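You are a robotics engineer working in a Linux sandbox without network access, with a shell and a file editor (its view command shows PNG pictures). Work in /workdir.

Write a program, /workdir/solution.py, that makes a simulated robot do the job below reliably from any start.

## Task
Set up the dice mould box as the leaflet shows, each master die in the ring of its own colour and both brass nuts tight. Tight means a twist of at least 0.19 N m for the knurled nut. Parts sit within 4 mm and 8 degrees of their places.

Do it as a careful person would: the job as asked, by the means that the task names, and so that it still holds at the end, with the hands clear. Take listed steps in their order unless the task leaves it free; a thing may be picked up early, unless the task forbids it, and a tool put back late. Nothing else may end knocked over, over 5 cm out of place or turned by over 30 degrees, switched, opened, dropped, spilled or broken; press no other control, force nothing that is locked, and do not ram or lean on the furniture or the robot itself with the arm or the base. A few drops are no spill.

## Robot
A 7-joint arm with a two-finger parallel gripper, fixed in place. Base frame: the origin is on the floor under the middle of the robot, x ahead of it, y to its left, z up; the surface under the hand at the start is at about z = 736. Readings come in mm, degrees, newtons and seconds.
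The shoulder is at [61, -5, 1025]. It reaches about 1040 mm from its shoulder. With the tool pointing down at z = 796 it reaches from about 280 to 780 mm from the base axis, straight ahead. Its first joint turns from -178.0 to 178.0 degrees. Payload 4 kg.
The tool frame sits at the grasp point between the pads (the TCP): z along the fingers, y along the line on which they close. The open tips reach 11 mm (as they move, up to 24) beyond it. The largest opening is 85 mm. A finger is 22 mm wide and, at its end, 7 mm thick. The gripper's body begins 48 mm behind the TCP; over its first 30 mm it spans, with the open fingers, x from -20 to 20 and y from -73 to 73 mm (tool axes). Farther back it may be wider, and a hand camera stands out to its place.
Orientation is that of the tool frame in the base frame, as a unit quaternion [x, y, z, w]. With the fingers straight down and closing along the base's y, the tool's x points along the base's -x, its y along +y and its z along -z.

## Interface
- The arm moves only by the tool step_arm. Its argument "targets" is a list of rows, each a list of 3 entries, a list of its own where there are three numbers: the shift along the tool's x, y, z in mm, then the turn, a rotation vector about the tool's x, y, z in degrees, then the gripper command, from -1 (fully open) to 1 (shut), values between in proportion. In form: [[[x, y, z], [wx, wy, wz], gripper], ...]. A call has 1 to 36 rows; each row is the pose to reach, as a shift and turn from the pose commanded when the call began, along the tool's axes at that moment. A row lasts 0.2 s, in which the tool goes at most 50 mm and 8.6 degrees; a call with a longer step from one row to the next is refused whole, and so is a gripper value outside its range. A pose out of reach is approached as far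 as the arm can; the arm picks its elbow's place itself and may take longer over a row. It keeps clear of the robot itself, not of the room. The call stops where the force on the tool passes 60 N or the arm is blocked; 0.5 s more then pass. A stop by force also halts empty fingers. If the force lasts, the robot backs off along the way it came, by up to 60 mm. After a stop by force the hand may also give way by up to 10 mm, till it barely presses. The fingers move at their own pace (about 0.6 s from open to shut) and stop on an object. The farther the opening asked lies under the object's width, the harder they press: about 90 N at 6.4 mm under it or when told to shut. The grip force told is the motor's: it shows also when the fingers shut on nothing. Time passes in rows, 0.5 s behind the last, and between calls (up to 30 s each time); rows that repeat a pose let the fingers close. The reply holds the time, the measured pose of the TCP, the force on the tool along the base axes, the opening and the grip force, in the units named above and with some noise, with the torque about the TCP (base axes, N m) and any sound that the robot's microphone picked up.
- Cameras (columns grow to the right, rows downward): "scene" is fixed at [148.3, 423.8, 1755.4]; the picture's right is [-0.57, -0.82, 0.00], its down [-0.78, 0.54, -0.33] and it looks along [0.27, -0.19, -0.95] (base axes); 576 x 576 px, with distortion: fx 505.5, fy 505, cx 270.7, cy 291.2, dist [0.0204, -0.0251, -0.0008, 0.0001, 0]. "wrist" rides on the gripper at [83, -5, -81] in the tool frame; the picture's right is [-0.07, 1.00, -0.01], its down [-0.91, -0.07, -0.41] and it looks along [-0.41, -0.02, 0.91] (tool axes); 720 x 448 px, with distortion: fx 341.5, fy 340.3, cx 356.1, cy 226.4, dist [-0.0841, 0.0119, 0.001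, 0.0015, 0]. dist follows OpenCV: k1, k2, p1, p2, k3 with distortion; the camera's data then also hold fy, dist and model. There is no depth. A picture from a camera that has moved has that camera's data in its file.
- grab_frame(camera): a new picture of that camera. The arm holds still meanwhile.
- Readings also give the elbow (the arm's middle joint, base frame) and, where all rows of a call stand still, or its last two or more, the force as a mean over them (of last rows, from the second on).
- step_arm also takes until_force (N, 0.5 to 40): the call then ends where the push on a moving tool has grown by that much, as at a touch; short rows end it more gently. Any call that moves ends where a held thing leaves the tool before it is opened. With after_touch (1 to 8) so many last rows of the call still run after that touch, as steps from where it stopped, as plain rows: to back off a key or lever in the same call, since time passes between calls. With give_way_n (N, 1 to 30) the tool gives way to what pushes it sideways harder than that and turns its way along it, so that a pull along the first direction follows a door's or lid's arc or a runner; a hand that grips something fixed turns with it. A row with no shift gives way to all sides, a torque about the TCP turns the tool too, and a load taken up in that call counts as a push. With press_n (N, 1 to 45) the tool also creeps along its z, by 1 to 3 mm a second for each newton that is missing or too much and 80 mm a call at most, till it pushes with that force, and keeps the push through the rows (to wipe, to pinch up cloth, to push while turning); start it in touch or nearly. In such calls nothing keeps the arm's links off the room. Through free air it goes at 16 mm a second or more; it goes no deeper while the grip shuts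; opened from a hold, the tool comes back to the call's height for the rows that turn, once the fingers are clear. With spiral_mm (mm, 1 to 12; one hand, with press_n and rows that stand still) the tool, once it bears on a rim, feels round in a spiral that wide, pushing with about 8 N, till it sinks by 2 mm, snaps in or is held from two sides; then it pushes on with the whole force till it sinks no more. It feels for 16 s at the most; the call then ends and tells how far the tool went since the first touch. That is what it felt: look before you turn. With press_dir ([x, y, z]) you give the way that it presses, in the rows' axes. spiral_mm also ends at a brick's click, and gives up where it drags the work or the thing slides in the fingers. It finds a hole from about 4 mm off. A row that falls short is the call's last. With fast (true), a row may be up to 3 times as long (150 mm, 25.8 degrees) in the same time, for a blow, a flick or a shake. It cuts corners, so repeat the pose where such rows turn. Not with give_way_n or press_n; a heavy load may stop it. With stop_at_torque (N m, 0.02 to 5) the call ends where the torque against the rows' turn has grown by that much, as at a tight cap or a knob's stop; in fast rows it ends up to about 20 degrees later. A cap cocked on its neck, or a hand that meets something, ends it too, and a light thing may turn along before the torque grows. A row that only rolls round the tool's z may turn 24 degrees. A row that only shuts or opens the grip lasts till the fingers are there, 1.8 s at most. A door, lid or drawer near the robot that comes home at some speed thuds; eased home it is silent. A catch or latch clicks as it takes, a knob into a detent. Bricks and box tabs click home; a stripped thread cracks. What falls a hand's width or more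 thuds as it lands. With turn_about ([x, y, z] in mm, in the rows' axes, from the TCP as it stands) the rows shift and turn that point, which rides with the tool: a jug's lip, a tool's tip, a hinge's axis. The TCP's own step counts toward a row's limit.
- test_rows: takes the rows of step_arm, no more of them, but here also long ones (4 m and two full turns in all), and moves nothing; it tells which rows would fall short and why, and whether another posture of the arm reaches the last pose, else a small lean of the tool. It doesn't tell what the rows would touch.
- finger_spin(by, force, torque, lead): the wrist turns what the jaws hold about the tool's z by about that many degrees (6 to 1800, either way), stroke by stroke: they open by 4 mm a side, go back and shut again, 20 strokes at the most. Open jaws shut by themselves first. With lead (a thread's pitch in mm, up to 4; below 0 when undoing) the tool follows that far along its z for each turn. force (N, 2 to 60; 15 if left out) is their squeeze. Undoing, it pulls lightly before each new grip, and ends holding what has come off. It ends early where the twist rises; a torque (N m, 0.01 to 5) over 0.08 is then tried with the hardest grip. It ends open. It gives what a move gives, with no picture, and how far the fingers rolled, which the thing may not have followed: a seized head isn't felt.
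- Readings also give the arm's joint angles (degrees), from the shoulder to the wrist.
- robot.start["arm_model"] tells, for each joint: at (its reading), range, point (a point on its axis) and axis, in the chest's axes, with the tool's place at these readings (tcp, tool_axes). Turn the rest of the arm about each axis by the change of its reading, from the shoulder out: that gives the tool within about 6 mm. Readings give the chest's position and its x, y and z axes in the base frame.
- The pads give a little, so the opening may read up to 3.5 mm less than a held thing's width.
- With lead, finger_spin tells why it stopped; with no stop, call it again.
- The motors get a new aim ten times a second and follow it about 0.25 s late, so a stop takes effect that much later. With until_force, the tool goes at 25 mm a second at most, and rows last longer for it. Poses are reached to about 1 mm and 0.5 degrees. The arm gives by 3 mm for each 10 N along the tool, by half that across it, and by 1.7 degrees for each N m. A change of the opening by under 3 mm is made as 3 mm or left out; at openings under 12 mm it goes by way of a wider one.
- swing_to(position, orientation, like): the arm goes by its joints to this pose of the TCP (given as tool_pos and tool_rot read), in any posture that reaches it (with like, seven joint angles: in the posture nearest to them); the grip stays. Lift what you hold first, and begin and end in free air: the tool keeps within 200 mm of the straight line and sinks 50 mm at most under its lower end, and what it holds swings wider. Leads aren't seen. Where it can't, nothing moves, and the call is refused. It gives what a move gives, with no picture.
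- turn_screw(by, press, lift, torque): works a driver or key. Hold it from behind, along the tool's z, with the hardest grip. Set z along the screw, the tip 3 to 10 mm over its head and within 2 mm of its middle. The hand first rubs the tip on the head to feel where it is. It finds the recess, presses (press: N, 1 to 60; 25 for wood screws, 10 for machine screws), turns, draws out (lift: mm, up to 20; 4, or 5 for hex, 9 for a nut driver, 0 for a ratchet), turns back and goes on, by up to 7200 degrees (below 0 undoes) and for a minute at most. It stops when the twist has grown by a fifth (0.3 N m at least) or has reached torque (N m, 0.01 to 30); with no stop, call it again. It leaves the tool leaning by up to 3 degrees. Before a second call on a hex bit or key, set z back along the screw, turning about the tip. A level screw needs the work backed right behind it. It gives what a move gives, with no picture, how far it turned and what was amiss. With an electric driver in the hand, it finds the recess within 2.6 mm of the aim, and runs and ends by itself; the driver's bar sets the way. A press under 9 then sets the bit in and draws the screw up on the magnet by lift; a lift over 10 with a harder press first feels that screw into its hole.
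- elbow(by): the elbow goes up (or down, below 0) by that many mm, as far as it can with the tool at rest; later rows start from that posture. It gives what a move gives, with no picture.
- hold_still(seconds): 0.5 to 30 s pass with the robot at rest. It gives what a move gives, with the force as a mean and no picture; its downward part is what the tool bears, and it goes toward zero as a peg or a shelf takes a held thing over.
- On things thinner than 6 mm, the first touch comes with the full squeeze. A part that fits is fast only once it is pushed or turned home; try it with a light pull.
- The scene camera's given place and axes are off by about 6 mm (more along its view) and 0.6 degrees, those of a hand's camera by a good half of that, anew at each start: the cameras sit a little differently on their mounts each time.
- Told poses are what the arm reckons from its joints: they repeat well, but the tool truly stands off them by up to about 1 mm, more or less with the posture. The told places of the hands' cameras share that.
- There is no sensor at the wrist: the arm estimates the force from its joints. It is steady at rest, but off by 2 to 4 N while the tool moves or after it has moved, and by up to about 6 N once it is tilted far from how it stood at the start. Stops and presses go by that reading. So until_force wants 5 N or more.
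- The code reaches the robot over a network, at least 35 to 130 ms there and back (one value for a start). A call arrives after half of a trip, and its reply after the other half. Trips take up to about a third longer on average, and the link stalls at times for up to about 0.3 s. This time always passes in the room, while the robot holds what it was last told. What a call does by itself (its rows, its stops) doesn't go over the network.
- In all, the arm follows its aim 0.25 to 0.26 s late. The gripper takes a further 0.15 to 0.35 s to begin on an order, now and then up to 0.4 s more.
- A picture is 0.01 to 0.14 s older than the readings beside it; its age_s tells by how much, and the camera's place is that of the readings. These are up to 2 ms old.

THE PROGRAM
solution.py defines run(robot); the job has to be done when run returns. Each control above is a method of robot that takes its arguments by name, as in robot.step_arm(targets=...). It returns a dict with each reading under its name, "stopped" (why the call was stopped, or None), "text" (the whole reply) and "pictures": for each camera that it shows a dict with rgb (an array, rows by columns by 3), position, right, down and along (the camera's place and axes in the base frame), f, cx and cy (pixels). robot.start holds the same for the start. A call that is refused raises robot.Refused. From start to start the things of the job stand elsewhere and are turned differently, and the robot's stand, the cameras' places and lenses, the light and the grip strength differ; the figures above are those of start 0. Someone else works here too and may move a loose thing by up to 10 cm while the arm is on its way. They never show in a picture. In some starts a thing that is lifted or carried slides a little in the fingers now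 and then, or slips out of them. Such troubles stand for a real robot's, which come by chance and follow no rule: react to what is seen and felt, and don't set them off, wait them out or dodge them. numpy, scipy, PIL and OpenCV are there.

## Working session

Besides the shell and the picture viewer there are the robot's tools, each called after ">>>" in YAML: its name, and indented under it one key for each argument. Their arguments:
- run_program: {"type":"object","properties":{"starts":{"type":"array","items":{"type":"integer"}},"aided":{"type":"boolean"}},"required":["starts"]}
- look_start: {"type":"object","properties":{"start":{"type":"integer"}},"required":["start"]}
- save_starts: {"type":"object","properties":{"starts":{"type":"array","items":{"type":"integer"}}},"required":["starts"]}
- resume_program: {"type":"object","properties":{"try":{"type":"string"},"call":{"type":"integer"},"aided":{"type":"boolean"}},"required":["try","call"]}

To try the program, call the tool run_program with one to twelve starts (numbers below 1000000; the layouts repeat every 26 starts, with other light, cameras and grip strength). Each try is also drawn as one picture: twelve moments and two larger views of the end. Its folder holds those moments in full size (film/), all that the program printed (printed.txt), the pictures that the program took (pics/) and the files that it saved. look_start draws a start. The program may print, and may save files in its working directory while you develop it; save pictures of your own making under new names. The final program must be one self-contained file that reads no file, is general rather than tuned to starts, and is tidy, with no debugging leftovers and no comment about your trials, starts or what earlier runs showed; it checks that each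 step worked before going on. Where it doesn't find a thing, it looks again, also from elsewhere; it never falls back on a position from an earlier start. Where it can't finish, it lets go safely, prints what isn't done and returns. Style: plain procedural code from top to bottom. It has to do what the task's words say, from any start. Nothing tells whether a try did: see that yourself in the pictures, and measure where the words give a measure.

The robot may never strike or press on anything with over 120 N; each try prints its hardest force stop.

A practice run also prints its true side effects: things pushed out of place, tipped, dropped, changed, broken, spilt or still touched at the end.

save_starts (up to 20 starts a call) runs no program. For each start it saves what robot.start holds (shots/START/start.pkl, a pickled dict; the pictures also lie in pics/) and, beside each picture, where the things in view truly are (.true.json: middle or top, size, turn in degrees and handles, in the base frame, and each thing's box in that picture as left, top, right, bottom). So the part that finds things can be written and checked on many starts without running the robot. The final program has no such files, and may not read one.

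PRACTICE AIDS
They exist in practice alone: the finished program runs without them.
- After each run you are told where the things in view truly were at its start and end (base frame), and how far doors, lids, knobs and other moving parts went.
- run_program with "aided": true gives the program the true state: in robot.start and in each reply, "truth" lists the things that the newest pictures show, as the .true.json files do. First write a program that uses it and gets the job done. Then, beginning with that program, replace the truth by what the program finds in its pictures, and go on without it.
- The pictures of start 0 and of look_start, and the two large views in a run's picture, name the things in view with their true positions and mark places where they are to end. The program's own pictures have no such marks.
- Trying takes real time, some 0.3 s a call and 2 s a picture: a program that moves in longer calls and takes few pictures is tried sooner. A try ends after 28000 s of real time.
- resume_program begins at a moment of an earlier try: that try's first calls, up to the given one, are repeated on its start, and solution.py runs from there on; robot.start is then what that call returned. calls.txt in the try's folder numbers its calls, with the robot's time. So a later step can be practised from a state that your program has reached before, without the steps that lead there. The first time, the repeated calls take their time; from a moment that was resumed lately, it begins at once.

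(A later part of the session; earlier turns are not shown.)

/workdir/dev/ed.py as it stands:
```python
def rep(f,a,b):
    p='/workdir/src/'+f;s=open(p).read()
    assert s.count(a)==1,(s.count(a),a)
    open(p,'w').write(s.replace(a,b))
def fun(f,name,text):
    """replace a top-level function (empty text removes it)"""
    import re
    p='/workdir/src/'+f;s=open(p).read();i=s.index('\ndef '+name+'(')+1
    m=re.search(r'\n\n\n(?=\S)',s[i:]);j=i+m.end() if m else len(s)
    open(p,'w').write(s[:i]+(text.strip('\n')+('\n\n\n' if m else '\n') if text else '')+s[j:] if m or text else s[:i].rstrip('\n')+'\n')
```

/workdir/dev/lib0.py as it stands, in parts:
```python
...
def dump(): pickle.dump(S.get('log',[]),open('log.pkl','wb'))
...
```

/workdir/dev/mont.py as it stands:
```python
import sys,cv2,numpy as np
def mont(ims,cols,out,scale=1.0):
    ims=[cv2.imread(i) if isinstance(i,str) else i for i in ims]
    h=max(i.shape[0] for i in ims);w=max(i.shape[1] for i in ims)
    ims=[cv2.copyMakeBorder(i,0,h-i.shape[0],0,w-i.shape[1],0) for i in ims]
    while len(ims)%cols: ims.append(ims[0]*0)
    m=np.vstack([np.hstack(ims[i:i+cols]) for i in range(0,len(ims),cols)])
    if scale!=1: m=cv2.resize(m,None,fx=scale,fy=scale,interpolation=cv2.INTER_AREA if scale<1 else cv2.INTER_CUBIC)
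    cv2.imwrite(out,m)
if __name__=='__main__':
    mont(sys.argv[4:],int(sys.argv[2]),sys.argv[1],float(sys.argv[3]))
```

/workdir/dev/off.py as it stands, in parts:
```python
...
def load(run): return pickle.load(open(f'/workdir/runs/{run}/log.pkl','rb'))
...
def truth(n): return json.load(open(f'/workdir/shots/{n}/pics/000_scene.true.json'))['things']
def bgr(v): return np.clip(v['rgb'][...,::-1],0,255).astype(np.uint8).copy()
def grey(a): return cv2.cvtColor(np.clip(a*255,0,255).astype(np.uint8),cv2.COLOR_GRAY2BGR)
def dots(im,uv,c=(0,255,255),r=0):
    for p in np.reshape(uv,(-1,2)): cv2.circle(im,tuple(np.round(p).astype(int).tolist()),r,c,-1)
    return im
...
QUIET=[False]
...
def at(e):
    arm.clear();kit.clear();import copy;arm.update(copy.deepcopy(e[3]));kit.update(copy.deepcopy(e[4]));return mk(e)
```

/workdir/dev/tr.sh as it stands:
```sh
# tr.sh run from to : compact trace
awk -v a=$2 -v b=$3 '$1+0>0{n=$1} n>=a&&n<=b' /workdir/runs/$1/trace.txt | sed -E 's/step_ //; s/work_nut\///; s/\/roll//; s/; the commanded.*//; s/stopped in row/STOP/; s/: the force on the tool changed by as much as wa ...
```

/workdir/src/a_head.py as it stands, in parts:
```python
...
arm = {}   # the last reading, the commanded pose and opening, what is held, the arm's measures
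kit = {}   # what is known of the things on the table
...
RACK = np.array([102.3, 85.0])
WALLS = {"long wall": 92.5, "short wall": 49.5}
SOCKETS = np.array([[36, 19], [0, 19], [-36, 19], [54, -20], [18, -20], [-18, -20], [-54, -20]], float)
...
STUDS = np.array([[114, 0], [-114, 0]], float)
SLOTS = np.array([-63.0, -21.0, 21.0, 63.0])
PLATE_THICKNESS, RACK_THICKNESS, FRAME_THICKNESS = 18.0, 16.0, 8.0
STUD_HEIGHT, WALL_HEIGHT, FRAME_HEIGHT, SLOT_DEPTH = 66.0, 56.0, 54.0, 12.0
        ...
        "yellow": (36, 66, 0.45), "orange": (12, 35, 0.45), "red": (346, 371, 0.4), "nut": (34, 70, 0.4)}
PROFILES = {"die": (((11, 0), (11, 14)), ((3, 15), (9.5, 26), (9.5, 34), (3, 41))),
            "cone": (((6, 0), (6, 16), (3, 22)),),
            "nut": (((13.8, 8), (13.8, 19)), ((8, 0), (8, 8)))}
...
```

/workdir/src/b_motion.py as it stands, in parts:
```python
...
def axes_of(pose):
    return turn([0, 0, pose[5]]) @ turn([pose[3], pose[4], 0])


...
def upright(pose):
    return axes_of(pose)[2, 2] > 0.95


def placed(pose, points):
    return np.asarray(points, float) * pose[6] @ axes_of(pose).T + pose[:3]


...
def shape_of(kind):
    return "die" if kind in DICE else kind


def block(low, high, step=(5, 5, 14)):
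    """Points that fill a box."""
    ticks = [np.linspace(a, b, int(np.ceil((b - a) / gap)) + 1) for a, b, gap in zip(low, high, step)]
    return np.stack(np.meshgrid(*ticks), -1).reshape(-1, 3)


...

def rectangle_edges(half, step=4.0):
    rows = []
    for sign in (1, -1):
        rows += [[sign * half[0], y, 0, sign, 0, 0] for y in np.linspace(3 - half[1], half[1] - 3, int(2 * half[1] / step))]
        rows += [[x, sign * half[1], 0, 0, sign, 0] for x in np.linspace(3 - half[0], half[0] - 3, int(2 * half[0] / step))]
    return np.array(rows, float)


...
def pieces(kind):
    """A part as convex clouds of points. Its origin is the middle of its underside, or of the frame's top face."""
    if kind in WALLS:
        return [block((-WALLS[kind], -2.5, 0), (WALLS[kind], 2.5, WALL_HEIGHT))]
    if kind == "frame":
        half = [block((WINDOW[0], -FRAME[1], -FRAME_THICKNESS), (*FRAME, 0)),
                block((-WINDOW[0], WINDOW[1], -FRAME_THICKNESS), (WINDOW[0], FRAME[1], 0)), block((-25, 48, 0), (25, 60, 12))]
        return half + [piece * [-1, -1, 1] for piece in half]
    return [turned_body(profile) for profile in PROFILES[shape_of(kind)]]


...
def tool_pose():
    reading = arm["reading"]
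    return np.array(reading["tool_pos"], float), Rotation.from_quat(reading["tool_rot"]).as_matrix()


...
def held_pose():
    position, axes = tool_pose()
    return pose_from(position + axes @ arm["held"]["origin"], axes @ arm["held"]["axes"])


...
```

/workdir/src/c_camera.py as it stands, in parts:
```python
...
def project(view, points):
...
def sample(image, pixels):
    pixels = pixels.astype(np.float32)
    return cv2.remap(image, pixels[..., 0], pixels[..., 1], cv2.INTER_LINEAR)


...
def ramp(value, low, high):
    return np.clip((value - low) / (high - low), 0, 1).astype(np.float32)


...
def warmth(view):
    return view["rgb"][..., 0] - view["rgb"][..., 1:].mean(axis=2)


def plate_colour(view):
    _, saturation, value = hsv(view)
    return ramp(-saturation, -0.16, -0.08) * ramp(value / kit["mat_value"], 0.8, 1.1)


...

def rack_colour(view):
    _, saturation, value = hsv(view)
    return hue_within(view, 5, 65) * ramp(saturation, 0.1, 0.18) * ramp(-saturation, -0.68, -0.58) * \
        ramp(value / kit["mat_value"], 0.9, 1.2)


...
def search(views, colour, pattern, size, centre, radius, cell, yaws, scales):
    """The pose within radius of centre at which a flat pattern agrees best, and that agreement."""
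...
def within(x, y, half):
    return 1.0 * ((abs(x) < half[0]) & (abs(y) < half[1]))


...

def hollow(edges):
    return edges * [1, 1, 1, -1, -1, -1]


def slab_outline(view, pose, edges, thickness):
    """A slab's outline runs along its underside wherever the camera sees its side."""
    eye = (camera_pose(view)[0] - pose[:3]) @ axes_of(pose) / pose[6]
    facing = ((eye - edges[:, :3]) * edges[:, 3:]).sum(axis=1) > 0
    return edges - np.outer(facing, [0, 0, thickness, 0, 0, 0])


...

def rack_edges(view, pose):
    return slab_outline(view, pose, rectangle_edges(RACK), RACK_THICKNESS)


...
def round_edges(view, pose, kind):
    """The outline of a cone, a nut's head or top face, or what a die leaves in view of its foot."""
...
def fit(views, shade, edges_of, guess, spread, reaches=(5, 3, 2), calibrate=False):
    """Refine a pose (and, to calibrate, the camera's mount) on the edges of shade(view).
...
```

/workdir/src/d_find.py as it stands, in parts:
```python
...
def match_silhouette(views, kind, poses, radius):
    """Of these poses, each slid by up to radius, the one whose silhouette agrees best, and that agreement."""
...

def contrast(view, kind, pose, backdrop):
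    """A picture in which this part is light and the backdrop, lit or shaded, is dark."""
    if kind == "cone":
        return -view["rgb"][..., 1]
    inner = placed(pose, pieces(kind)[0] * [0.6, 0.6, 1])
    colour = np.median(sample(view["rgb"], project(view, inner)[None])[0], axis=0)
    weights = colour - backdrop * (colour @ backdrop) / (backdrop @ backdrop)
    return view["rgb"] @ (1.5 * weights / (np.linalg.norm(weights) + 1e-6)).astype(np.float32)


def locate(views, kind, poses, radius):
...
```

```bash
cd /workdir/dev; cat > ds.py <<'E'
# collects hover / gripped / over-seat pictures of round parts into one small file
from off import *
D=[]
for r in sys.argv[1:]:
    L=load(r);n=int(r.split('start')[1])
    for i,e in enumerate(L):
        if e[0].endswith('take') and e[3]['held'] and shape_of(e[3]['held']['part']['kind']) in PROFILES:
            D.append((n,i,L[i-1],e,L[i+1] if L[i+1][3]['held'] and L[i+1][0]=='' else None, L[i+2] if L[i+1][3]['held'] and L[i+2][0]=='' and not L[i+2][3]['held'] else None))
pickle.dump(D,open('/workdir/dev/ds.pkl','wb'));print(len(D))
E
python3 ds.py 018_start3 020_start101 020_start102 020_start103 020_start104 020_start105 020_start106 020_start108 020_start109
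cat > t6.py <<'E'
from off import *
import off
QUIET[0]=True
D=pickle.load(open('ds.pkl','rb'))
def c2(view,kind,pose,backdrop):
    if kind=='cone': return -50*np.log(view['rgb'][...,1]+10)
    tint=(view['rgb']+3)/(view['rgb']+3).sum(axis=2,keepdims=True)
    inner=placed(pose,pieces(kind)[0]*[.6,.6,1])
    w=np.median(sample(tint,project(view,inner)[None])[0],axis=0)-backdrop/backdrop.sum()
    return tint@(100*w/(w@w+1e-4)).astype(np.float32)
old=off.contrast
for n,i,a,b,c,d in D:
    h=b[3]['held'];k=h['part']['kind'];p=h['part']['pose']
    if not upright(p) or 'rearr' in a[0] or k=='nut': continue
    T=np.array([t['centre'][:2] for t in truth(n)]);t=T[np.linalg.norm(T-p[:2],axis=1).argmin()]
    out=[]
    for f in (old,c2):
        v=at(a);R=tool_pose()[1];rough,_=match_silhouette([v],k,[p],18)
        q,s=fit([v],lambda v:f(v,k,rough,kit['mat_rgb']),lambda v,p:round_edges(v,p,k),rough,[2,2,0,0,0,0,0],(6,3,2))
        v=at(b);q2,s2=fit([v],lambda v:f(v,k,q,kit['mat_rgb']),lambda v,p:round_edges(v,p,k),q,[2,2,0,0,0,0,0],(6,3,2))
        e=(q[:2]-t)@R[:2,:2] if np.linalg.norm(q[:2]-t)<5 else [np.nan]*2
        o='err %5.1f %5.1f (%.2f) grip %5.1f (%.2f)'%(*e,s,(q2-q)[:2]@R[:2,0],s2)
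        if c:
            dx=(q-p)[:2]@R[:2,0];v=at(c);arm['held']['origin'][0]+=dx;g=held_pose()
            q3,s3=fit([v],lambda v:f(v,k,g,np.ones(3)),lambda v,p:round_edges(v,p,k),g,[2,2,0,0,0,0,0],(6,3,2))
            o+=' hover %5.1f %5.1f (%.2f)'%(*((q3-g)[:2]@tool_pose()[1][:2,:2]),s3)
        out.append(o)
    print(n,str(i).ljust(3),k[:4].ljust(4),' | '.join(out))
E
python3 t6.py
```

```text
Traceback (most recent call last):
  File "/workdir/dev/ds.py", line 8, in <module>
    D.append((n,i,L[i-1],e,L[i+1] if L[i+1][3]['held'] and L[i+1][0]=='' else None, L[i+2] if L[i+1][3]['held'] and L[i+2][0]=='' and not L[i+2][3]['held'] else None))
                                     ~^^^^^
IndexError: list index out of range
Traceback (most recent call last):
  File "/workdir/dev/t6.py", line 4, in <module>
    D=pickle.load(open('ds.pkl','rb'))
                  ~~~~^^^^^^^^^^^^^^^
FileNotFoundError: [Errno 2] No such file or directory: 'ds.pkl'
```

```bash
cd /workdir/dev; sed -i 's/for i,e in enumerate(L):/for i,e in enumerate(L[:-2]):/' ds.py; python3 ds.py 018_start3 020_start101 020_start102 020_start103 020_start104 020_start105 020_start106 020_start108 020_start109; python3 t6.py
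```

```text
109
3 16  purp err  -1.1  -0.3 (0.88) grip  -0.1 (1.00) hover  -0.8   0.2 (0.79) | err  -1.1  -0.2 (1.00) grip  -0.1 (1.00) hover  -1.0   0.3 (0.89)
3 20  blue err  -0.8   0.1 (0.93) grip   0.2 (1.00) hover  -0.3   0.1 (0.83) | err  -0.8   0.0 (0.93) grip   0.2 (0.92) hover  -0.3   0.2 (1.00)
3 24  pink err  -1.2  -0.2 (1.00) grip   0.1 (1.00) hover   0.0   0.2 (0.91) | err  -1.0  -0.3 (0.92) grip   0.2 (1.00) hover  -0.3   0.2 (1.00)
3 28  gree err  -0.6  -0.2 (1.00) grip  -0.5 (0.75) hover  -0.7   0.1 (0.78) | err  -0.6  -0.1 (1.00) grip  -0.5 (0.84) hover  -0.7  -0.1 (1.00)
3 32  yell err  -0.8  -0.3 (0.90) grip  -0.6 (1.00) hover  -0.8   0.1 (0.92) | err  -0.4  -0.4 (1.00) grip  -0.6 (0.86) hover  -1.4   0.1 (0.89)
3 36  oran err  -0.7  -0.2 (0.89) grip  -0.3 (1.00) hover  -0.6   0.2 (0.93) | err  -0.5  -0.2 (0.93) grip  -0.2 (0.92) hover  -0.9   0.1 (0.83)
3 47  red  err   nan   nan (0.89) grip  -0.2 (1.00) hover  -0.5  -0.1 (0.89) | err   nan   nan (0.93) grip  -0.2 (1.00) hover  -0.7  -0.1 (0.89)
3 51  cone err  -0.4  -0.1 (0.93) grip  -0.6 (0.79) hover  -1.1  -0.1 (0.61) | err  -0.4  -0.1 (0.84) grip  -0.6 (0.71) hover  -0.3  -0.0 (0.52)
3 57  cone err   nan   nan (0.84) grip  -0.6 (0.78) hover  -0.3  -0.1 (0.61) | err   nan   nan (0.80) grip  -0.5 (0.64) hover   0.7  -0.0 (0.50)
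3 61  cone err  -0.1  -0.5 (0.84) grip  -0.6 (0.77) hover  -1.2  -0.0 (0.69) | err  -0.2  -0.5 (0.76) grip  -0.6 (0.67) hover  -0.9  -0.2 (0.62)
3 65  cone err  -0.2   0.2 (0.80) grip  -0.3 (0.68) hover  -0.4  -0.3 (0.67) | err  -0.3   0.2 (0.76) grip  -0.3 (0.74) hover  -0.5  -0.4 (0.57)
101 16  purp err  -1.3  -0.5 (0.74) grip   0.2 (0.83) hover  -0.5  -0.4 (0.76) | err  -1.2  -0.4 (0.89) grip   0.2 (1.00) hover  -0.3  -0.3 (1.00)
101 27  blue err   nan   nan (0.77) grip  -0.7 (1.00) hover  -0.8  -0.4 (0.82) | err   nan   nan (0.64) grip  -0.6 (0.92) hover  -0.8  -0.3 (1.00)
101 31  pink err  -1.0  -0.9 (0.67) grip  -0.3 (1.00) hover  -1.0  -0.5 (0.88) | err  -0.8  -0.9 (0.81) grip  -0.3 (1.00) hover  -1.3  -0.5 (1.00)
101 35  gree err  -0.5  -0.2 (0.96) grip  -0.5 (0.71) hover  -0.8  -0.4 (0.80) | err  -0.7  -0.2 (0.88) grip  -0.0 (0.84) hover  -0.8  -0.4 (1.00)
101 41  yell err   nan   nan (1.00) grip  -0.2 (0.91) hover  -0.2  -0.3 (0.82) | err   nan   nan (0.93) grip   0.0 (0.82) hover  -0.6  -0.3 (1.00)
101 45  oran err  -0.9  -0.5 (0.81) grip  -0.5 (0.90) hover  -0.4  -0.3 (0.78) | err  -0.9  -0.5 (0.81) grip  -0.3 (0.91) hover  -0.6  -0.3 (0.90)
102 16  purp err  -0.8  -1.1 (0.81) grip   0.0 (1.00) | err  -0.9  -0.9 (0.81) grip   0.1 (1.00)
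102 31  purp err   nan   nan (0.58) grip  -0.7 (0.90) hover  -1.4  -0.1 (0.60) | err   nan   nan (0.69) grip  -0.7 (0.90) hover  -1.3  -0.0 (1.00)
102 47  blue err   nan   nan (0.85) grip   0.3 (1.00) hover  -0.2  -0.6 (0.89) | err   nan   nan (0.73) grip   0.3 (1.00) hover  -0.2  -0.5 (0.93)
102 53  pink err   nan   nan (0.88) grip  -0.4 (0.91) hover  -0.9  -0.6 (0.81) | err   nan   nan (0.88) grip  -0.4 (0.91) hover  -1.1  -0.5 (0.93)
102 59  gree err  -0.8  -0.6 (0.88) grip  -0.7 (0.59) hover  -1.2  -0.5 (0.82) | err  -0.8  -0.7 (0.92) grip  -0.7 (1.00) hover  -1.4  -0.5 (1.00)
102 63  yell err  -0.4  -0.8 (1.00) grip  -0.3 (1.00) hover  -0.6  -0.9 (0.79) | err  -0.1  -0.9 (1.00) grip  -0.3 (0.83) hover  -1.0  -0.9 (0.85)
102 67  oran err  -0.3  -0.4 (0.93) grip  -0.1 (0.94) hover  -0.1  -0.4 (0.80) | err  -0.3  -0.4 (0.96) grip  -0.0 (1.00) hover  -0.3  -0.3 (0.91)
102 73  red  err   nan   nan (0.65) grip  -0.3 (0.93) hover  -0.1  -0.1 (0.83) | err   nan   nan (0.82) grip  -0.3 (0.93) hover  -0.2  -0.1 (0.89)
102 77  cone err  -0.2  -0.5 (0.93) grip  -0.7 (0.64) hover  -0.3  -0.1 (0.52) | err  -0.3  -0.5 (0.89) grip  -0.6 (0.67) hover   0.1  -0.2 (0.52)
102 83  cone err   nan   nan (1.00) grip  -0.2 (0.73) hover  -0.1  -0.5 (0.69) | err   nan   nan (0.67) grip  -0.2 (0.69) hover  -0.0  -0.8 (0.55)
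102 89  cone err   nan   nan (1.00) grip  -0.5 (0.74) hover   0.3   0.0 (0.50) | err   nan   nan (0.76) grip  -0.5 (0.65) hover   0.5  -0.1 (0.52)
102 95  cone err   nan   nan (1.00) grip  -0.6 (0.77) hover  -1.4  -1.3 (0.80) | err   nan   nan (0.65) grip  -0.6 (0.67) hover  -1.5  -1.6 (0.65)
103 18  purp err   nan   nan (0.72) grip  -0.5 (0.94) hover  -0.6   0.3 (0.80) | err   nan   nan (0.96) grip  -0.4 (1.00) hover  -0.3   0.3 (1.00)
103 22  blue err  -0.5  -0.8 (0.96) grip   0.1 (0.91) hover  -0.6   0.2 (0.80) | err  -0.6  -0.8 (1.00) grip   0.2 (1.00) hover  -0.4   0.1 (0.90)
103 26  pink err  -0.4  -1.1 (0.90) grip  -0.1 (0.92) hover   0.1  -0.0 (0.84) | err  -0.4  -1.1 (1.00) grip  -0.0 (1.00) hover  -0.1  -0.0 (0.92)
103 30  gree err  -0.7  -0.1 (0.88) grip   0.2 (0.70) hover   0.5  -0.3 (0.94) | err  -0.8  -0.2 (0.81) grip   0.2 (0.90) hover   0.4  -0.3 (1.00)
103 34  yell err  -0.6   0.2 (1.00) grip  -0.4 (1.00) hover  -0.4   0.2 (0.83) | err  -0.5   0.1 (1.00) grip  -0.2 (0.92) hover  -0.6   0.2 (0.93)
104 18  purp err   nan   nan (0.80) grip   0.6 (0.87) hover  -0.2   0.4 (0.79) | err   nan   nan (0.88) grip   0.7 (0.87) hover  -0.2   0.7 (1.00)
104 25  blue err   nan   nan (1.00) grip  -0.4 (0.82) hover  -0.1   0.7 (0.74) | err   nan   nan (0.86) grip  -0.3 (0.82) hover  -0.1   0.7 (0.88)
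104 31  pink err   nan   nan (0.88) grip   0.1 (0.87) hover  -0.4   0.8 (0.71) | err   nan   nan (1.00) grip   0.1 (0.93) hover  -0.7   0.9 (0.93)
104 35  gree err  -1.4   1.0 (0.85) grip  -0.1 (0.63) hover   0.3   1.1 (0.79) | err  -1.5   1.1 (0.77) grip   0.2 (0.61) hover   0.2   1.2 (0.89)
104 41  yell err   nan   nan (0.95) grip   0.1 (0.94) hover  -0.4   0.9 (0.71) | err   nan   nan (0.95) grip   0.1 (0.84) hover  -0.9   0.9 (0.82)
104 45  oran err  -1.7   0.8 (0.86) grip  -0.0 (0.89) hover  -0.3   1.1 (0.62) | err  -1.6   1.0 (0.76) grip   0.0 (0.81) hover  -0.6   1.1 (0.86)
104 51  red  err   nan   nan (0.66) grip  -2.5 (0.82) hover  -1.8  -0.3 (0.47) | err   nan   nan (0.90) grip   0.2 (0.88) hover  -0.2   0.9 (0.75)
104 55  cone err  -1.2   0.5 (0.95) grip   0.3 (0.91) hover  -0.3   1.3 (0.78) | err  -1.3   0.6 (0.84) grip   0.4 (0.94) hover  -0.3   1.5 (0.62)
104 61  cone err  -1.2   1.0 (1.00) grip  -0.1 (1.00) hover   0.8   1.5 (0.57) | err  -1.3   1.1 (0.91) grip  -0.2 (0.81) hover   1.0   1.7 (0.54)
104 67  cone err   nan   nan (1.00) grip  -0.0 (0.82) hover  -0.1   1.1 (0.53) | err   nan   nan (0.80) grip   0.0 (0.82) hover  -0.1   1.2 (0.60)
104 71  cone err  -0.6   1.1 (1.00) grip  -0.1 (0.92) hover   0.2   1.4 (0.79) | err  -0.7   1.1 (0.85) grip  -0.2 (0.86) hover   0.4   1.5 (0.75)
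105 18  purp err   nan   nan (0.73) grip  -0.1 (0.88) hover  -0.4  -0.2 (0.67) | err   nan   nan (0.81) grip   0.1 (0.88) hover  -0.4  -0.1 (0.88)
105 22  blue err  -0.2   0.3 (0.86) grip  -0.3 (0.93) hover  -1.5   0.2 (0.67) | err  -0.2   0.3 (0.81) grip  -0.2 (0.88) hover  -1.5   0.1 (0.80)
105 48  pink err   nan   nan (0.50) grip  -3.6 (0.56) hover  -2.3  -0.6 (0.38) | err   nan   nan (1.00) grip  -0.0 (0.88) hover  -0.5   0.0 (1.00)
105 54  gree err   nan   nan (0.82) grip   0.5 (0.81) hover  -0.5   0.2 (0.67) | err   nan   nan (0.88) grip   0.6 (0.53) hover  -0.4   0.3 (1.00)
105 58  yell err  -0.9   0.8 (0.96) grip  -0.2 (1.00) hover  -0.8   0.4 (0.92) | err  -0.8   0.7 (0.89) grip  -0.1 (0.85) hover  -1.2   0.4 (0.92)
105 62  oran err  -0.1   0.8 (0.96) grip  -0.5 (1.00) hover  -1.0   0.1 (1.00) | err  -0.1   0.9 (0.92) grip  -0.2 (0.75) hover  -1.2   0.2 (1.00)
105 66  red  err  -1.2   1.0 (0.96) grip   0.3 (0.80) hover  -0.7  -0.0 (0.88) | err  -1.3   1.0 (0.81) grip   0.4 (0.94) hover  -0.9   0.0 (1.00)
105 70  cone err  -0.3   0.1 (0.88) grip  -0.6 (0.64) hover   0.3   0.2 (0.52) | err  -0.5  -0.3 (0.60) grip  -0.4 (0.59) hover  -0.3   0.8 (0.44)
105 74  cone err  -0.1   0.1 (0.92) grip  -0.0 (0.75) hover  -0.9   0.8 (0.64) | err  -0.2  -0.1 (0.64) grip   0.3 (0.54) hover  -1.0   0.9 (0.63)
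105 78  cone err  -0.1   0.6 (0.91) grip  -0.2 (0.65) hover   0.8  -0.1 (0.50) | err  -0.2   0.4 (0.65) grip  -0.4 (0.52) hover  -0.4  -1.1 (0.55)
105 84  cone err   nan   nan (0.88) grip  -0.1 (0.64) hover  -1.1   0.6 (0.68) | err   nan   nan (0.61) grip  -0.1 (0.61) hover  -1.1   0.8 (0.65)
106 16  purp err  -1.3  -0.9 (0.78) grip  -0.4 (1.00) hover  -0.7   0.4 (0.78) | err  -1.4  -0.9 (0.74) grip  -0.3 (1.00) hover  -0.6   0.3 (1.00)
106 20  blue err  -0.6  -0.5 (1.00) grip  -0.1 (0.78) hover  -0.6   0.3 (0.78) | err  -0.8  -0.5 (1.00) grip  -0.1 (1.00) hover  -0.5   0.4 (0.89)
106 24  pink err  -0.8  -0.7 (1.00) grip  -0.4 (1.00) | err  -0.8  -0.6 (1.00) grip  -0.3 (1.00)
106 38  pink err   nan   nan (0.62) grip  -0.6 (0.62) | err   nan   nan (0.66) grip  -0.5 (0.50)
108 16  purp err  -1.1   0.9 (0.86) grip   0.1 (0.93) hover  -1.1   0.2 (0.82) | err  -1.1   0.9 (0.76) grip   0.1 (0.86) hover  -1.2   0.1 (1.00)
108 20  blue err  -1.3  -0.1 (0.82) grip  -0.1 (0.93) hover   1.4  -0.3 (0.89) | err  -1.4  -0.1 (0.78) grip  -0.1 (0.93) hover   1.4  -0.2 (1.00)
109 16  purp err  -0.8  -0.2 (0.71) grip  -0.2 (0.82) hover  -0.6   0.3 (0.83) | err  -0.9  -0.1 (0.54) grip  -0.1 (0.83) hover  -0.6   0.4 (0.88)
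109 27  blue err   nan   nan (0.81) grip   0.0 (0.93) hover  -0.6   0.1 (0.89) | err   nan   nan (0.76) grip   0.0 (0.89) hover  -0.7   0.2 (0.92)
109 33  pink err   nan   nan (0.51) grip   0.1 (0.15) hover  -3.2  -0.1 (0.24) | err   nan   nan (0.91) grip  -0.3 (0.82) hover  -1.5   0.1 (1.00)
109 39  gree err   nan   nan (0.88) grip  -0.7 (0.67) hover  -1.3   0.7 (0.68) | err   nan   nan (0.73) grip  -0.5 (0.56) hover  -1.3   0.7 (0.77)
```

```bash
cd /workdir/dev; grep -h "^# rack" ../runs/020*/trace.txt ../runs/018*/trace.txt | cut -c1-90 | sed 's/  */ /g'; grep -h "^# wood" ../runs/020*/trace.txt; cat > t6.py <<'E'
from off import *
ims=[]
for r in ('104','106','108'):
    L=load('020_start'+r);e=[e for e in L if 'find_walls' in e[0]][0];v=at(e);del L
    ims+=[bgr(v),grey(rack_colour(v)),grey(warmth(v)/100+.4)]
mont(ims,3,'/workdir/m1.png',.6)
E
python3 t6.py
```

```text
# rack [ -2.61 -534.53 754.89 0. 0. 3.22 1.01] 0.9772727272727273
# rack [ 631.03 -149.07 756.93 0. 0. 93.38 0.93] 0.9545454545454546
# rack [ 0.11 0.47 -0.39 0. 0. -0.04 0. ] 0.36
# rack [-0.01 0.4 0.36 0. 0. -0.04 0. ] 0.3584905660377358
# rack [ 0.05 0.62 -0.31 0. 0. 0.03 0. ] 1.0
# rack [ 0. 0.45 -0.16 0. 0. 0.04 0. ] 1.0
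# rack [ 591.66 -297.55 752.24 0. 0. 90.14 1. ] 0.9431818181818182
# rack [582.86 -70.58 751.2 0. 0. 96.55 0.93] 0.5913978494623656
# rack [ 0. -0.03 -0.03 0. 0. -0.07 0. ] 0.04597701149425287
# rack [-0.02 0.2 -0.09 0. 0. -0.18 0. ] 0.0449438202247191
# rack [ 607.78 -256.48 745.32 0. 0. 94.71 0.96] 0.9545454545454546
# rack [-0.11 0.25 -0.09 0. 0. 0.02 0. ] 0.6666666666666666
# rack [-0.06 0.64 -0.63 0. 0. -0. 0. ] 0.9056603773584906
# rack [-0.21 1.41 -0.32 0. 0. 0.05 0. ] 1.0
# rack [-0.25 1.03 -0.29 0. 0. 0.05 0. ] 1.0
# rack [ 100.29 -687.91 746.3 0. 0. 38.45 0.94] 0.9545454545454546
# rack [ 581.54 -136.92 764.32 0. 0. 93.64 1.03] 0.9886363636363636
# rack [ 640. -101.45 748.57 0. 0. 96.61 0.93] 0.9431818181818182
# rack [ 616.17 -134.29 756.75 0. 0. 96.48 1.02] 0.9431818181818182
# rack [-0.14 -0.17 0.19 0. 0. -0.04 0. ] 0.6458333333333334
# rack [ 0. -0.64 0.07 0. 0. 0.02 0. ] 0.6125
# rack [ 0.29 0.27 0.09 0. 0. -0.04 0. ] 1.0
# rack [-0.17 0.01 -0.24 0. 0. 0.01 0. ] 0.989247311827957
# wood [-40.82 -56.41  51.46  50.2 ]
# wood [-33.49 -49.63  30.98  30.01]
# wood [-36.45 -28.81  46.15  45.56]
# wood [33.83 34.95 33.89  0.09]
# wood [-32.65 -29.09  47.59  45.92]
# wood [-32.54 -74.91  31.19  29.35]
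# wood [-40.64 -51.44  50.95  49.4 ]
# wood [-28.39 -53.84  35.29  33.72]
```

View /workdir/m1.png

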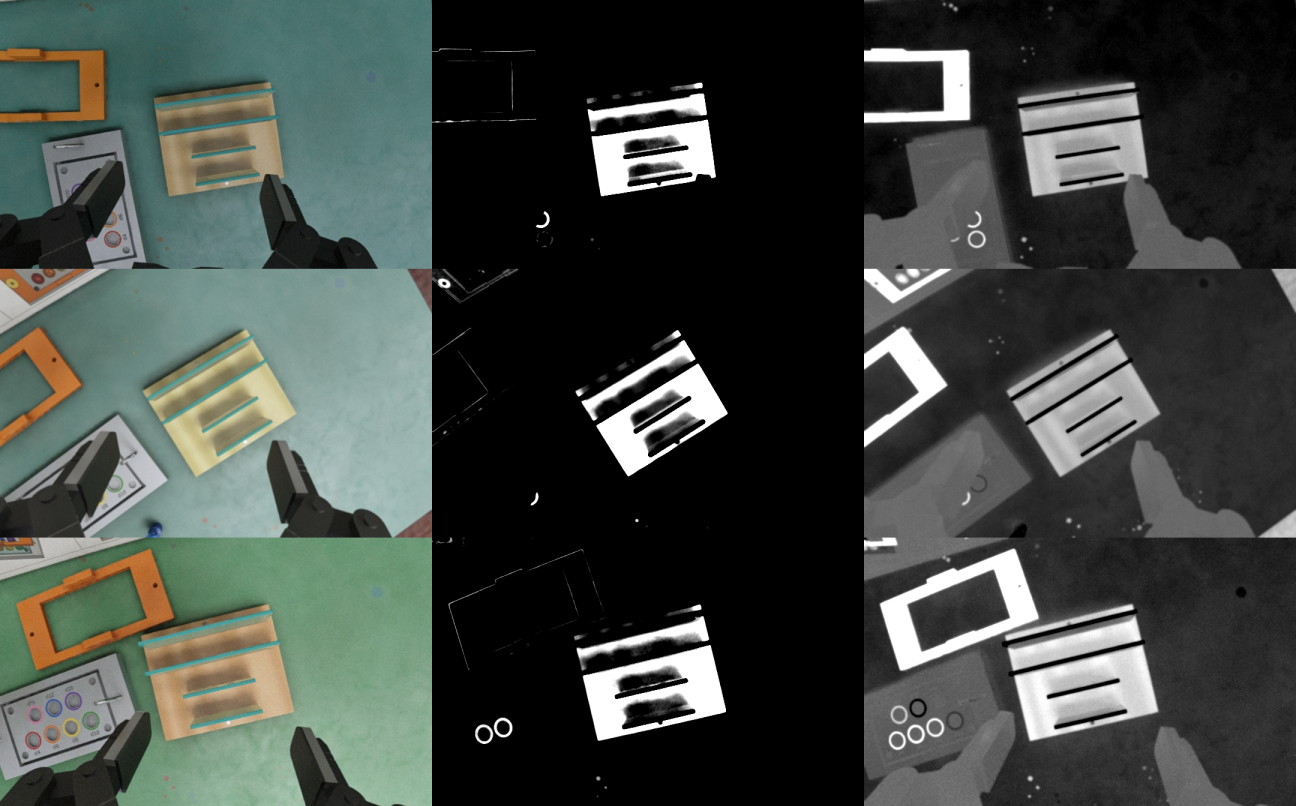

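```bash
cd /workdir/dev; cat > e1.py <<'E'
from ed import *
rep('a_head.py','''SLOTS = np.array([-63.0, -21.0, 21.0, 63.0])''','''SLOTS = (("long wall", -63.0), ("long wall", -21.0), ("short wall", 21.0), ("short wall", 63.0))''')
rep('a_head.py','''WALLS = {"long wall": 92.5, "short wall": 49.5}''','''WALLS = {"long wall": np.array([92.5, 2.5]), "short wall": np.array([49.5, 2.5])}''')
rep('a_head.py','''{"die": (((11, 0), (11, 14)),''','''{"die": (((9.5, 0), (11, 1.5), (11, 14)),''')
rep('a_head.py','''(((6, 0), (6, 16), (3, 22)),)''','''(((5.4, 0), (6, 0.6), (6, 16), (3, 22)),)''')
rep('b_motion.py','''[block((-WALLS[kind], -2.5, 0), (WALLS[kind], 2.5, WALL_HEIGHT))]''','''[block((*-WALLS[kind], 0), (*WALLS[kind], WALL_HEIGHT))]''')
fun('b_motion.py','rectangle_edges','''
def rectangle_edges(half, step=4.0):
    xs, ys = (np.linspace(3 - size, size - 3, max(int(2 * size / step), 5)) for size in half)
    return np.array([[sign * half[0], y, 0, sign, 0, 0] for sign in (1, -1) for y in ys] +
                    [[x, sign * half[1], 0, 0, sign, 0] for sign in (1, -1) for x in xs], float)
''')
fun('c_camera.py','rack_edges','''
def wall_edges(view, pose, kind):
    """The outline of a wall that stands in the rack."""
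    return slab_outline(view, pose, rectangle_edges(WALLS[kind]) + [0, 0, WALL_HEIGHT, 0, 0, 0], WALL_HEIGHT - SLOT_DEPTH)


def wall_top_edges(view, pose):
    return np.vstack([rectangle_edges(WALLS[kind]) + [0, slot, 0, 0, 0, 0] for kind, slot in SLOTS])
''')
rep('c_camera.py','''def hollow(edges)''','''def wall_top_pattern(x, y):
    return sum(3 * within(x, y - slot, WALLS[kind]) - within(x, y - slot, WALLS[kind] + [9, 5]) for kind, slot in SLOTS)


def hollow(edges)''')
rep('c_camera.py','''def rack_colour(view)''','''def wall_colour(view):
    return ramp(coolness(view), 0, 20)


def rack_colour(view)''')
rep('c_camera.py','''def plate_colour(view)''','''def coolness(view):
    return -warmth(view)


def plate_colour(view)''')
fun('d_find.py','contrast','''
def contrast(view, kind, pose, backdrop):
    """A picture in which this part is light and the backdrop dark, whether they are lit or shaded."""
    if kind == "cone":
        return -view["rgb"][..., 1]
    tints = (view["rgb"] + 3) / (view["rgb"] + 3).sum(axis=2, keepdims=True)
    inner = placed(pose, pieces(kind)[0] * [0.6, 0.6, 1])
    weights = np.median(sample(tints, project(view, inner)[None])[0], axis=0) - backdrop / backdrop.sum()
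    return tints @ (100 * weights / (weights @ weights + 1e-4)).astype(np.float32)
''')
E
python3 e1.py; cat > t6.py <<'E'
from off import *
ims=[]
for r in ('018_start3','020_start101','020_start102','020_start103','020_start104','020_start105','020_start106','020_start108','020_start109'):
    L=load(r);i=[i for i,e in enumerate(L) if 'find_walls' in e[0]][0];v=at(L[i]);rack=L[i+1][4]['rack']
    c=rack[:3]+[11,-14,44*kit['scale']]
    t=time.time()
    p,sc=search([v],wall_colour,wall_top_pattern,130,c,50,1.5,rack[5]+1+np.add.outer(np.arange(0,360,90),np.arange(-6,7,1.5)).ravel(),[kit['scale']])
    q,s=fit([v],coolness,wall_top_edges,p,[3,3,0.3,0,0,2,0],(5,3,2))
    T=np.mean([t['centre'][:2] for t in truth(int(r.split('start')[1])) if 'wall' in t['name']],axis=0)
    A=axes_of(q)[:2,:2]
    print(r,'%.2f %.2f'%(sc,s),(p-q)[:2]@A,'vs rack',(q-rack)[:2]@A,'vs truth',(q[:2]-T)@A,'%.1fs'%(time.time()-t))
    for e in L:
        if e[0]=='take' and not e[3]['held'] and 11<=len(e[4]['fitted'])<15 and '104' not in r:
            v=at(e);P,R=tool_pose()
            k,g=min([(k,np.r_[placed(q,[0,y,-56]),q[3:]]) for k,y in SLOTS],key=lambda a:np.linalg.norm(a[1][:2]-P[:2]))
            w,s=fit([v],coolness,lambda v,p:wall_edges(v,p,k),g,[1,1,0,0,0,.5,0],(6,3,2))
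            w2,s2=fit([v],coolness,lambda v,p:rectangle_edges(WALLS[k])+[0,0,56,0,0,0],g,[1,1,0,0,0,.5,0],(6,3,2))
            print('   ',k,(w-g)[:2]@R[:2,:2],'%.2f %.2f'%(w[5]-g[5],s),(w2-g)[:2]@R[:2,:2],'%.2f %.2f'%(w2[5]-g[5],s2))
            if len(ims)<8: ims.append(dots(bgr(v),project(v,placed(g,wall_edges(v,g,k)[:,:3])),(0,0,255))[:400,320:420])
mont(ims,8,'/workdir/m1.png',1.8)
E
python3 t6.py
```

```text
018_start3 0.75 0.89 [-2.37 -0.16] vs rack [-0.12  0.44] vs truth [0.32 0.22] 0.1s
    long wall [-0.37 -0.14] 0.00 0.91 [-0.37 -0.14] 0.00 0.91
    long wall [ 0.13 -0.16] 0.01 0.90 [ 0.13 -0.16] 0.01 0.90
    short wall [ 0.37 -0.78] 0.03 0.96 [ 0.16 -0.78] 0.03 0.96
    short wall [ 0.64 -0.33] 0.02 0.96 [ 0.49 -0.33] 0.02 0.96
020_start101 0.71 1.00 [2.94 0.26] vs rack [0.09 0.06] vs truth [-0.25  0.55] 0.1s
020_start102 0.74 0.95 [-0.83 -0.1 ] vs rack [-0.17  0.16] vs truth [-0.27 -0.36] 0.1s
    long wall [-0.16 -0.18] 0.06 0.93 [-0.16 -0.  ] 0.06 0.97
    long wall [-0.21  0.02] -0.04 0.90 [-0.2   0.27] 0.06 0.91
    short wall [ 0.03 -0.3 ] -0.06 1.00 [-0.43 -0.13] -0.02 1.00
    short wall [ 0.2  -0.21] -0.05 1.00 [-0.18 -0.04] 0.01 1.00
020_start103 0.75 1.00 [-1.14 -0.26] vs rack [0.14 0.26] vs truth [ 0.84 -0.15] 0.1s
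020_start104 0.73 0.90 [-1.02  0.1 ] vs rack [ -0.2  -15.06] vs truth [ 0.4  -0.39] 0.1s
020_start105 0.69 0.80 [ 0.64 -0.12] vs rack [-0.15  0.07] vs truth [-1.1   0.38] 0.1s
    long wall [0.1  0.37] -0.05 0.93 [0.1  0.41] -0.01 0.95
    long wall [-0.37  0.32] -0.03 0.93 [-0.37  0.37] 0.00 0.93
    short wall [-0.82  0.02] 0.03 0.83 [-1.15 -0.06] -0.01 1.00
    short wall [-0.37  0.12] -0.05 1.00 [-0.69  0.08] -0.04 1.00
020_start106 0.75 1.00 [ 0.39 -0.02] vs rack [-0.08  0.41] vs truth [ 0.68 -0.72] 0.1s
020_start108 0.72 0.99 [-0.62 -0.21] vs rack [-0.37  0.27] vs truth [0.21 0.2 ] 0.1s
020_start109 0.72 0.77 [-2.16 -0.12] vs rack [-0.33  0.41] vs truth [-0.7  -1.05] 0.1s
```

View /workdir/m1.png

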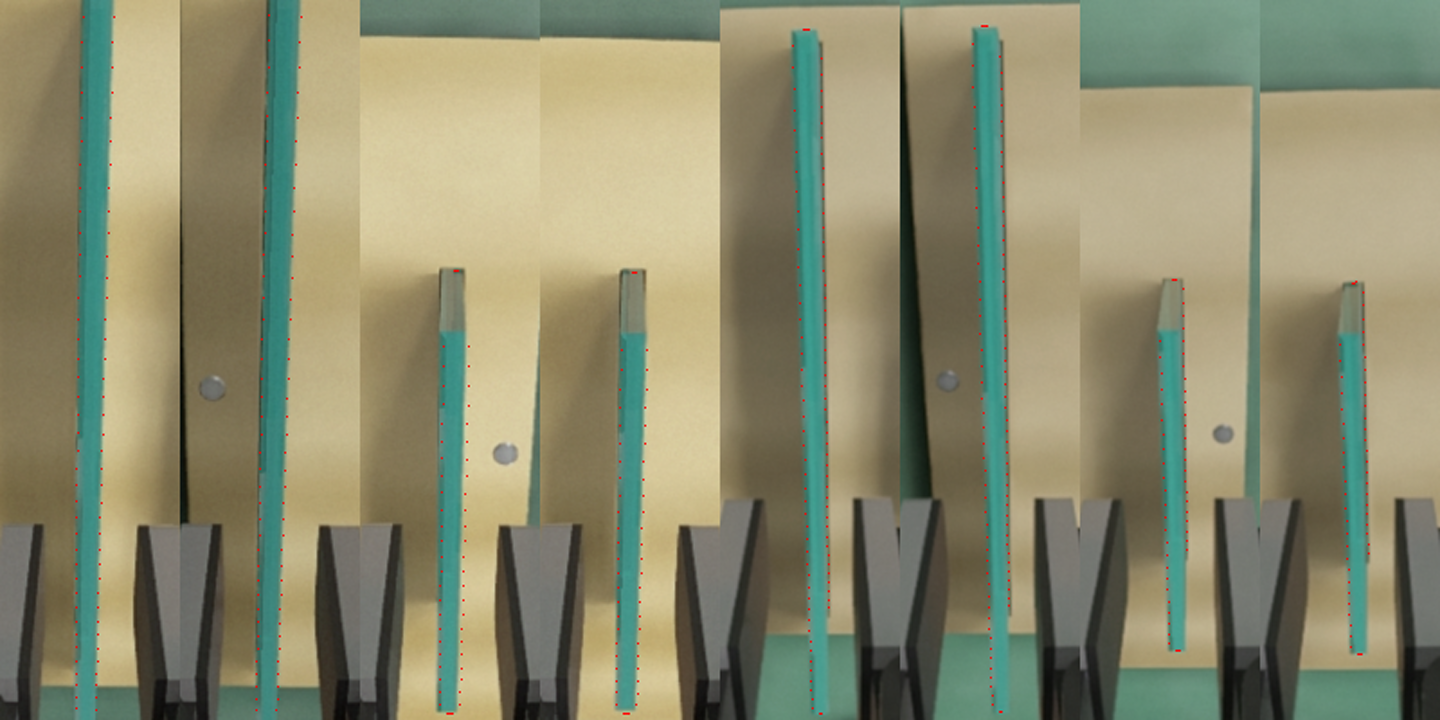

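```bash
cd /workdir; cat runs/020*/trace.txt | grep -o "stopped.*" | sed -E 's/row [0-9]+/row N/' | sort | uniq -c | sort -rn | cut -c1-330; sh dev/tr.sh 020_start102 47 101 | grep "^# loc\|^# plan\|REFU" | cut -c1-150; grep -h -A3 "REFUSED" runs/020_start104/trace.txt | head -4 | cut -c1-200; grep -h -B2 "REFUSED" runs/020_start104/trace.txt | head -2 | cut -c1-200; sed -n 435,437p runs/020_start104/calls.txt | cut -c1-400
```

```text
     88 stopped in row N: the force on the tool changed by as much as was asked; the commanded pose now lies on the row's line, as far along as the tool got
     11 stopped in row N: it sank and bears again, or is held from two sides; the commanded pose is now the measured one
      8 stopped in row N: the torque grew by the amount asked; the commanded pose is now the measured one
      3 stopped: the held thing left the tool; the commanded pose is now the measured one
      1 stopped in row N: the held thing left the tool; the commanded pose is now the measured one
# locate purple [444.29  38.13 751.58   0.    88.17 317.09] moved [-11.85  13.4 ] fit [-1.09 -0.25] agree 0.70 share 0.85
# plan purple 3 8.1 63.2 [465.5 -30.5 742.1] 95.7 [-42.91 -25.     0.  ]
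# locate purple [443.72  38.47 751.17   0.    84.23 319.26] moved [-0.58  0.33] fit [-0.58  0.33] agree 0.76 share 0.89
# REFUSED swing [-36.6   54.36   0.    86.3  -41.33  91.81 152.03]
# plan purple 21 2.9 0 [602.9  87.1 753.3] 363.9 [-4.36  0.    0.  ]
# locate purple [464.82 -31.45 742.12   0.     0.    95.68] moved [-0.79 -0.57] fit [1.31 0.13] agree 0.68 share 0.58
# REFUSED swing [100.99  10.42   0.    95.34   1.98  54.72  -5.7 ]
436 step_ choose/survey/look_round  t 726.0 p -23.1 475.1 1061.6 h 95.9 19.4 0.2 F 1.4 1.1 0.7 T -0.08 0.14 0.09 w 27.6 0.1
437 PIC 94 choose/survey/look_round
# REFUSED swing [106.37  21.35   0.    95.42   7.53  21.89 -10.15]
434 swing choose/survey/look_round  t 723.2 p 271.3 433.8 1061.9 h 60.2 19.6 -0.1 F 1.5 -0.7 0.9 T 0.24 0.34 0.11 w 27.6 0.0
435 PIC 93 choose/survey/look_round
435 723.2 s grab_frame
436 726.0 s step_arm
437 726.1 s grab_frame
```

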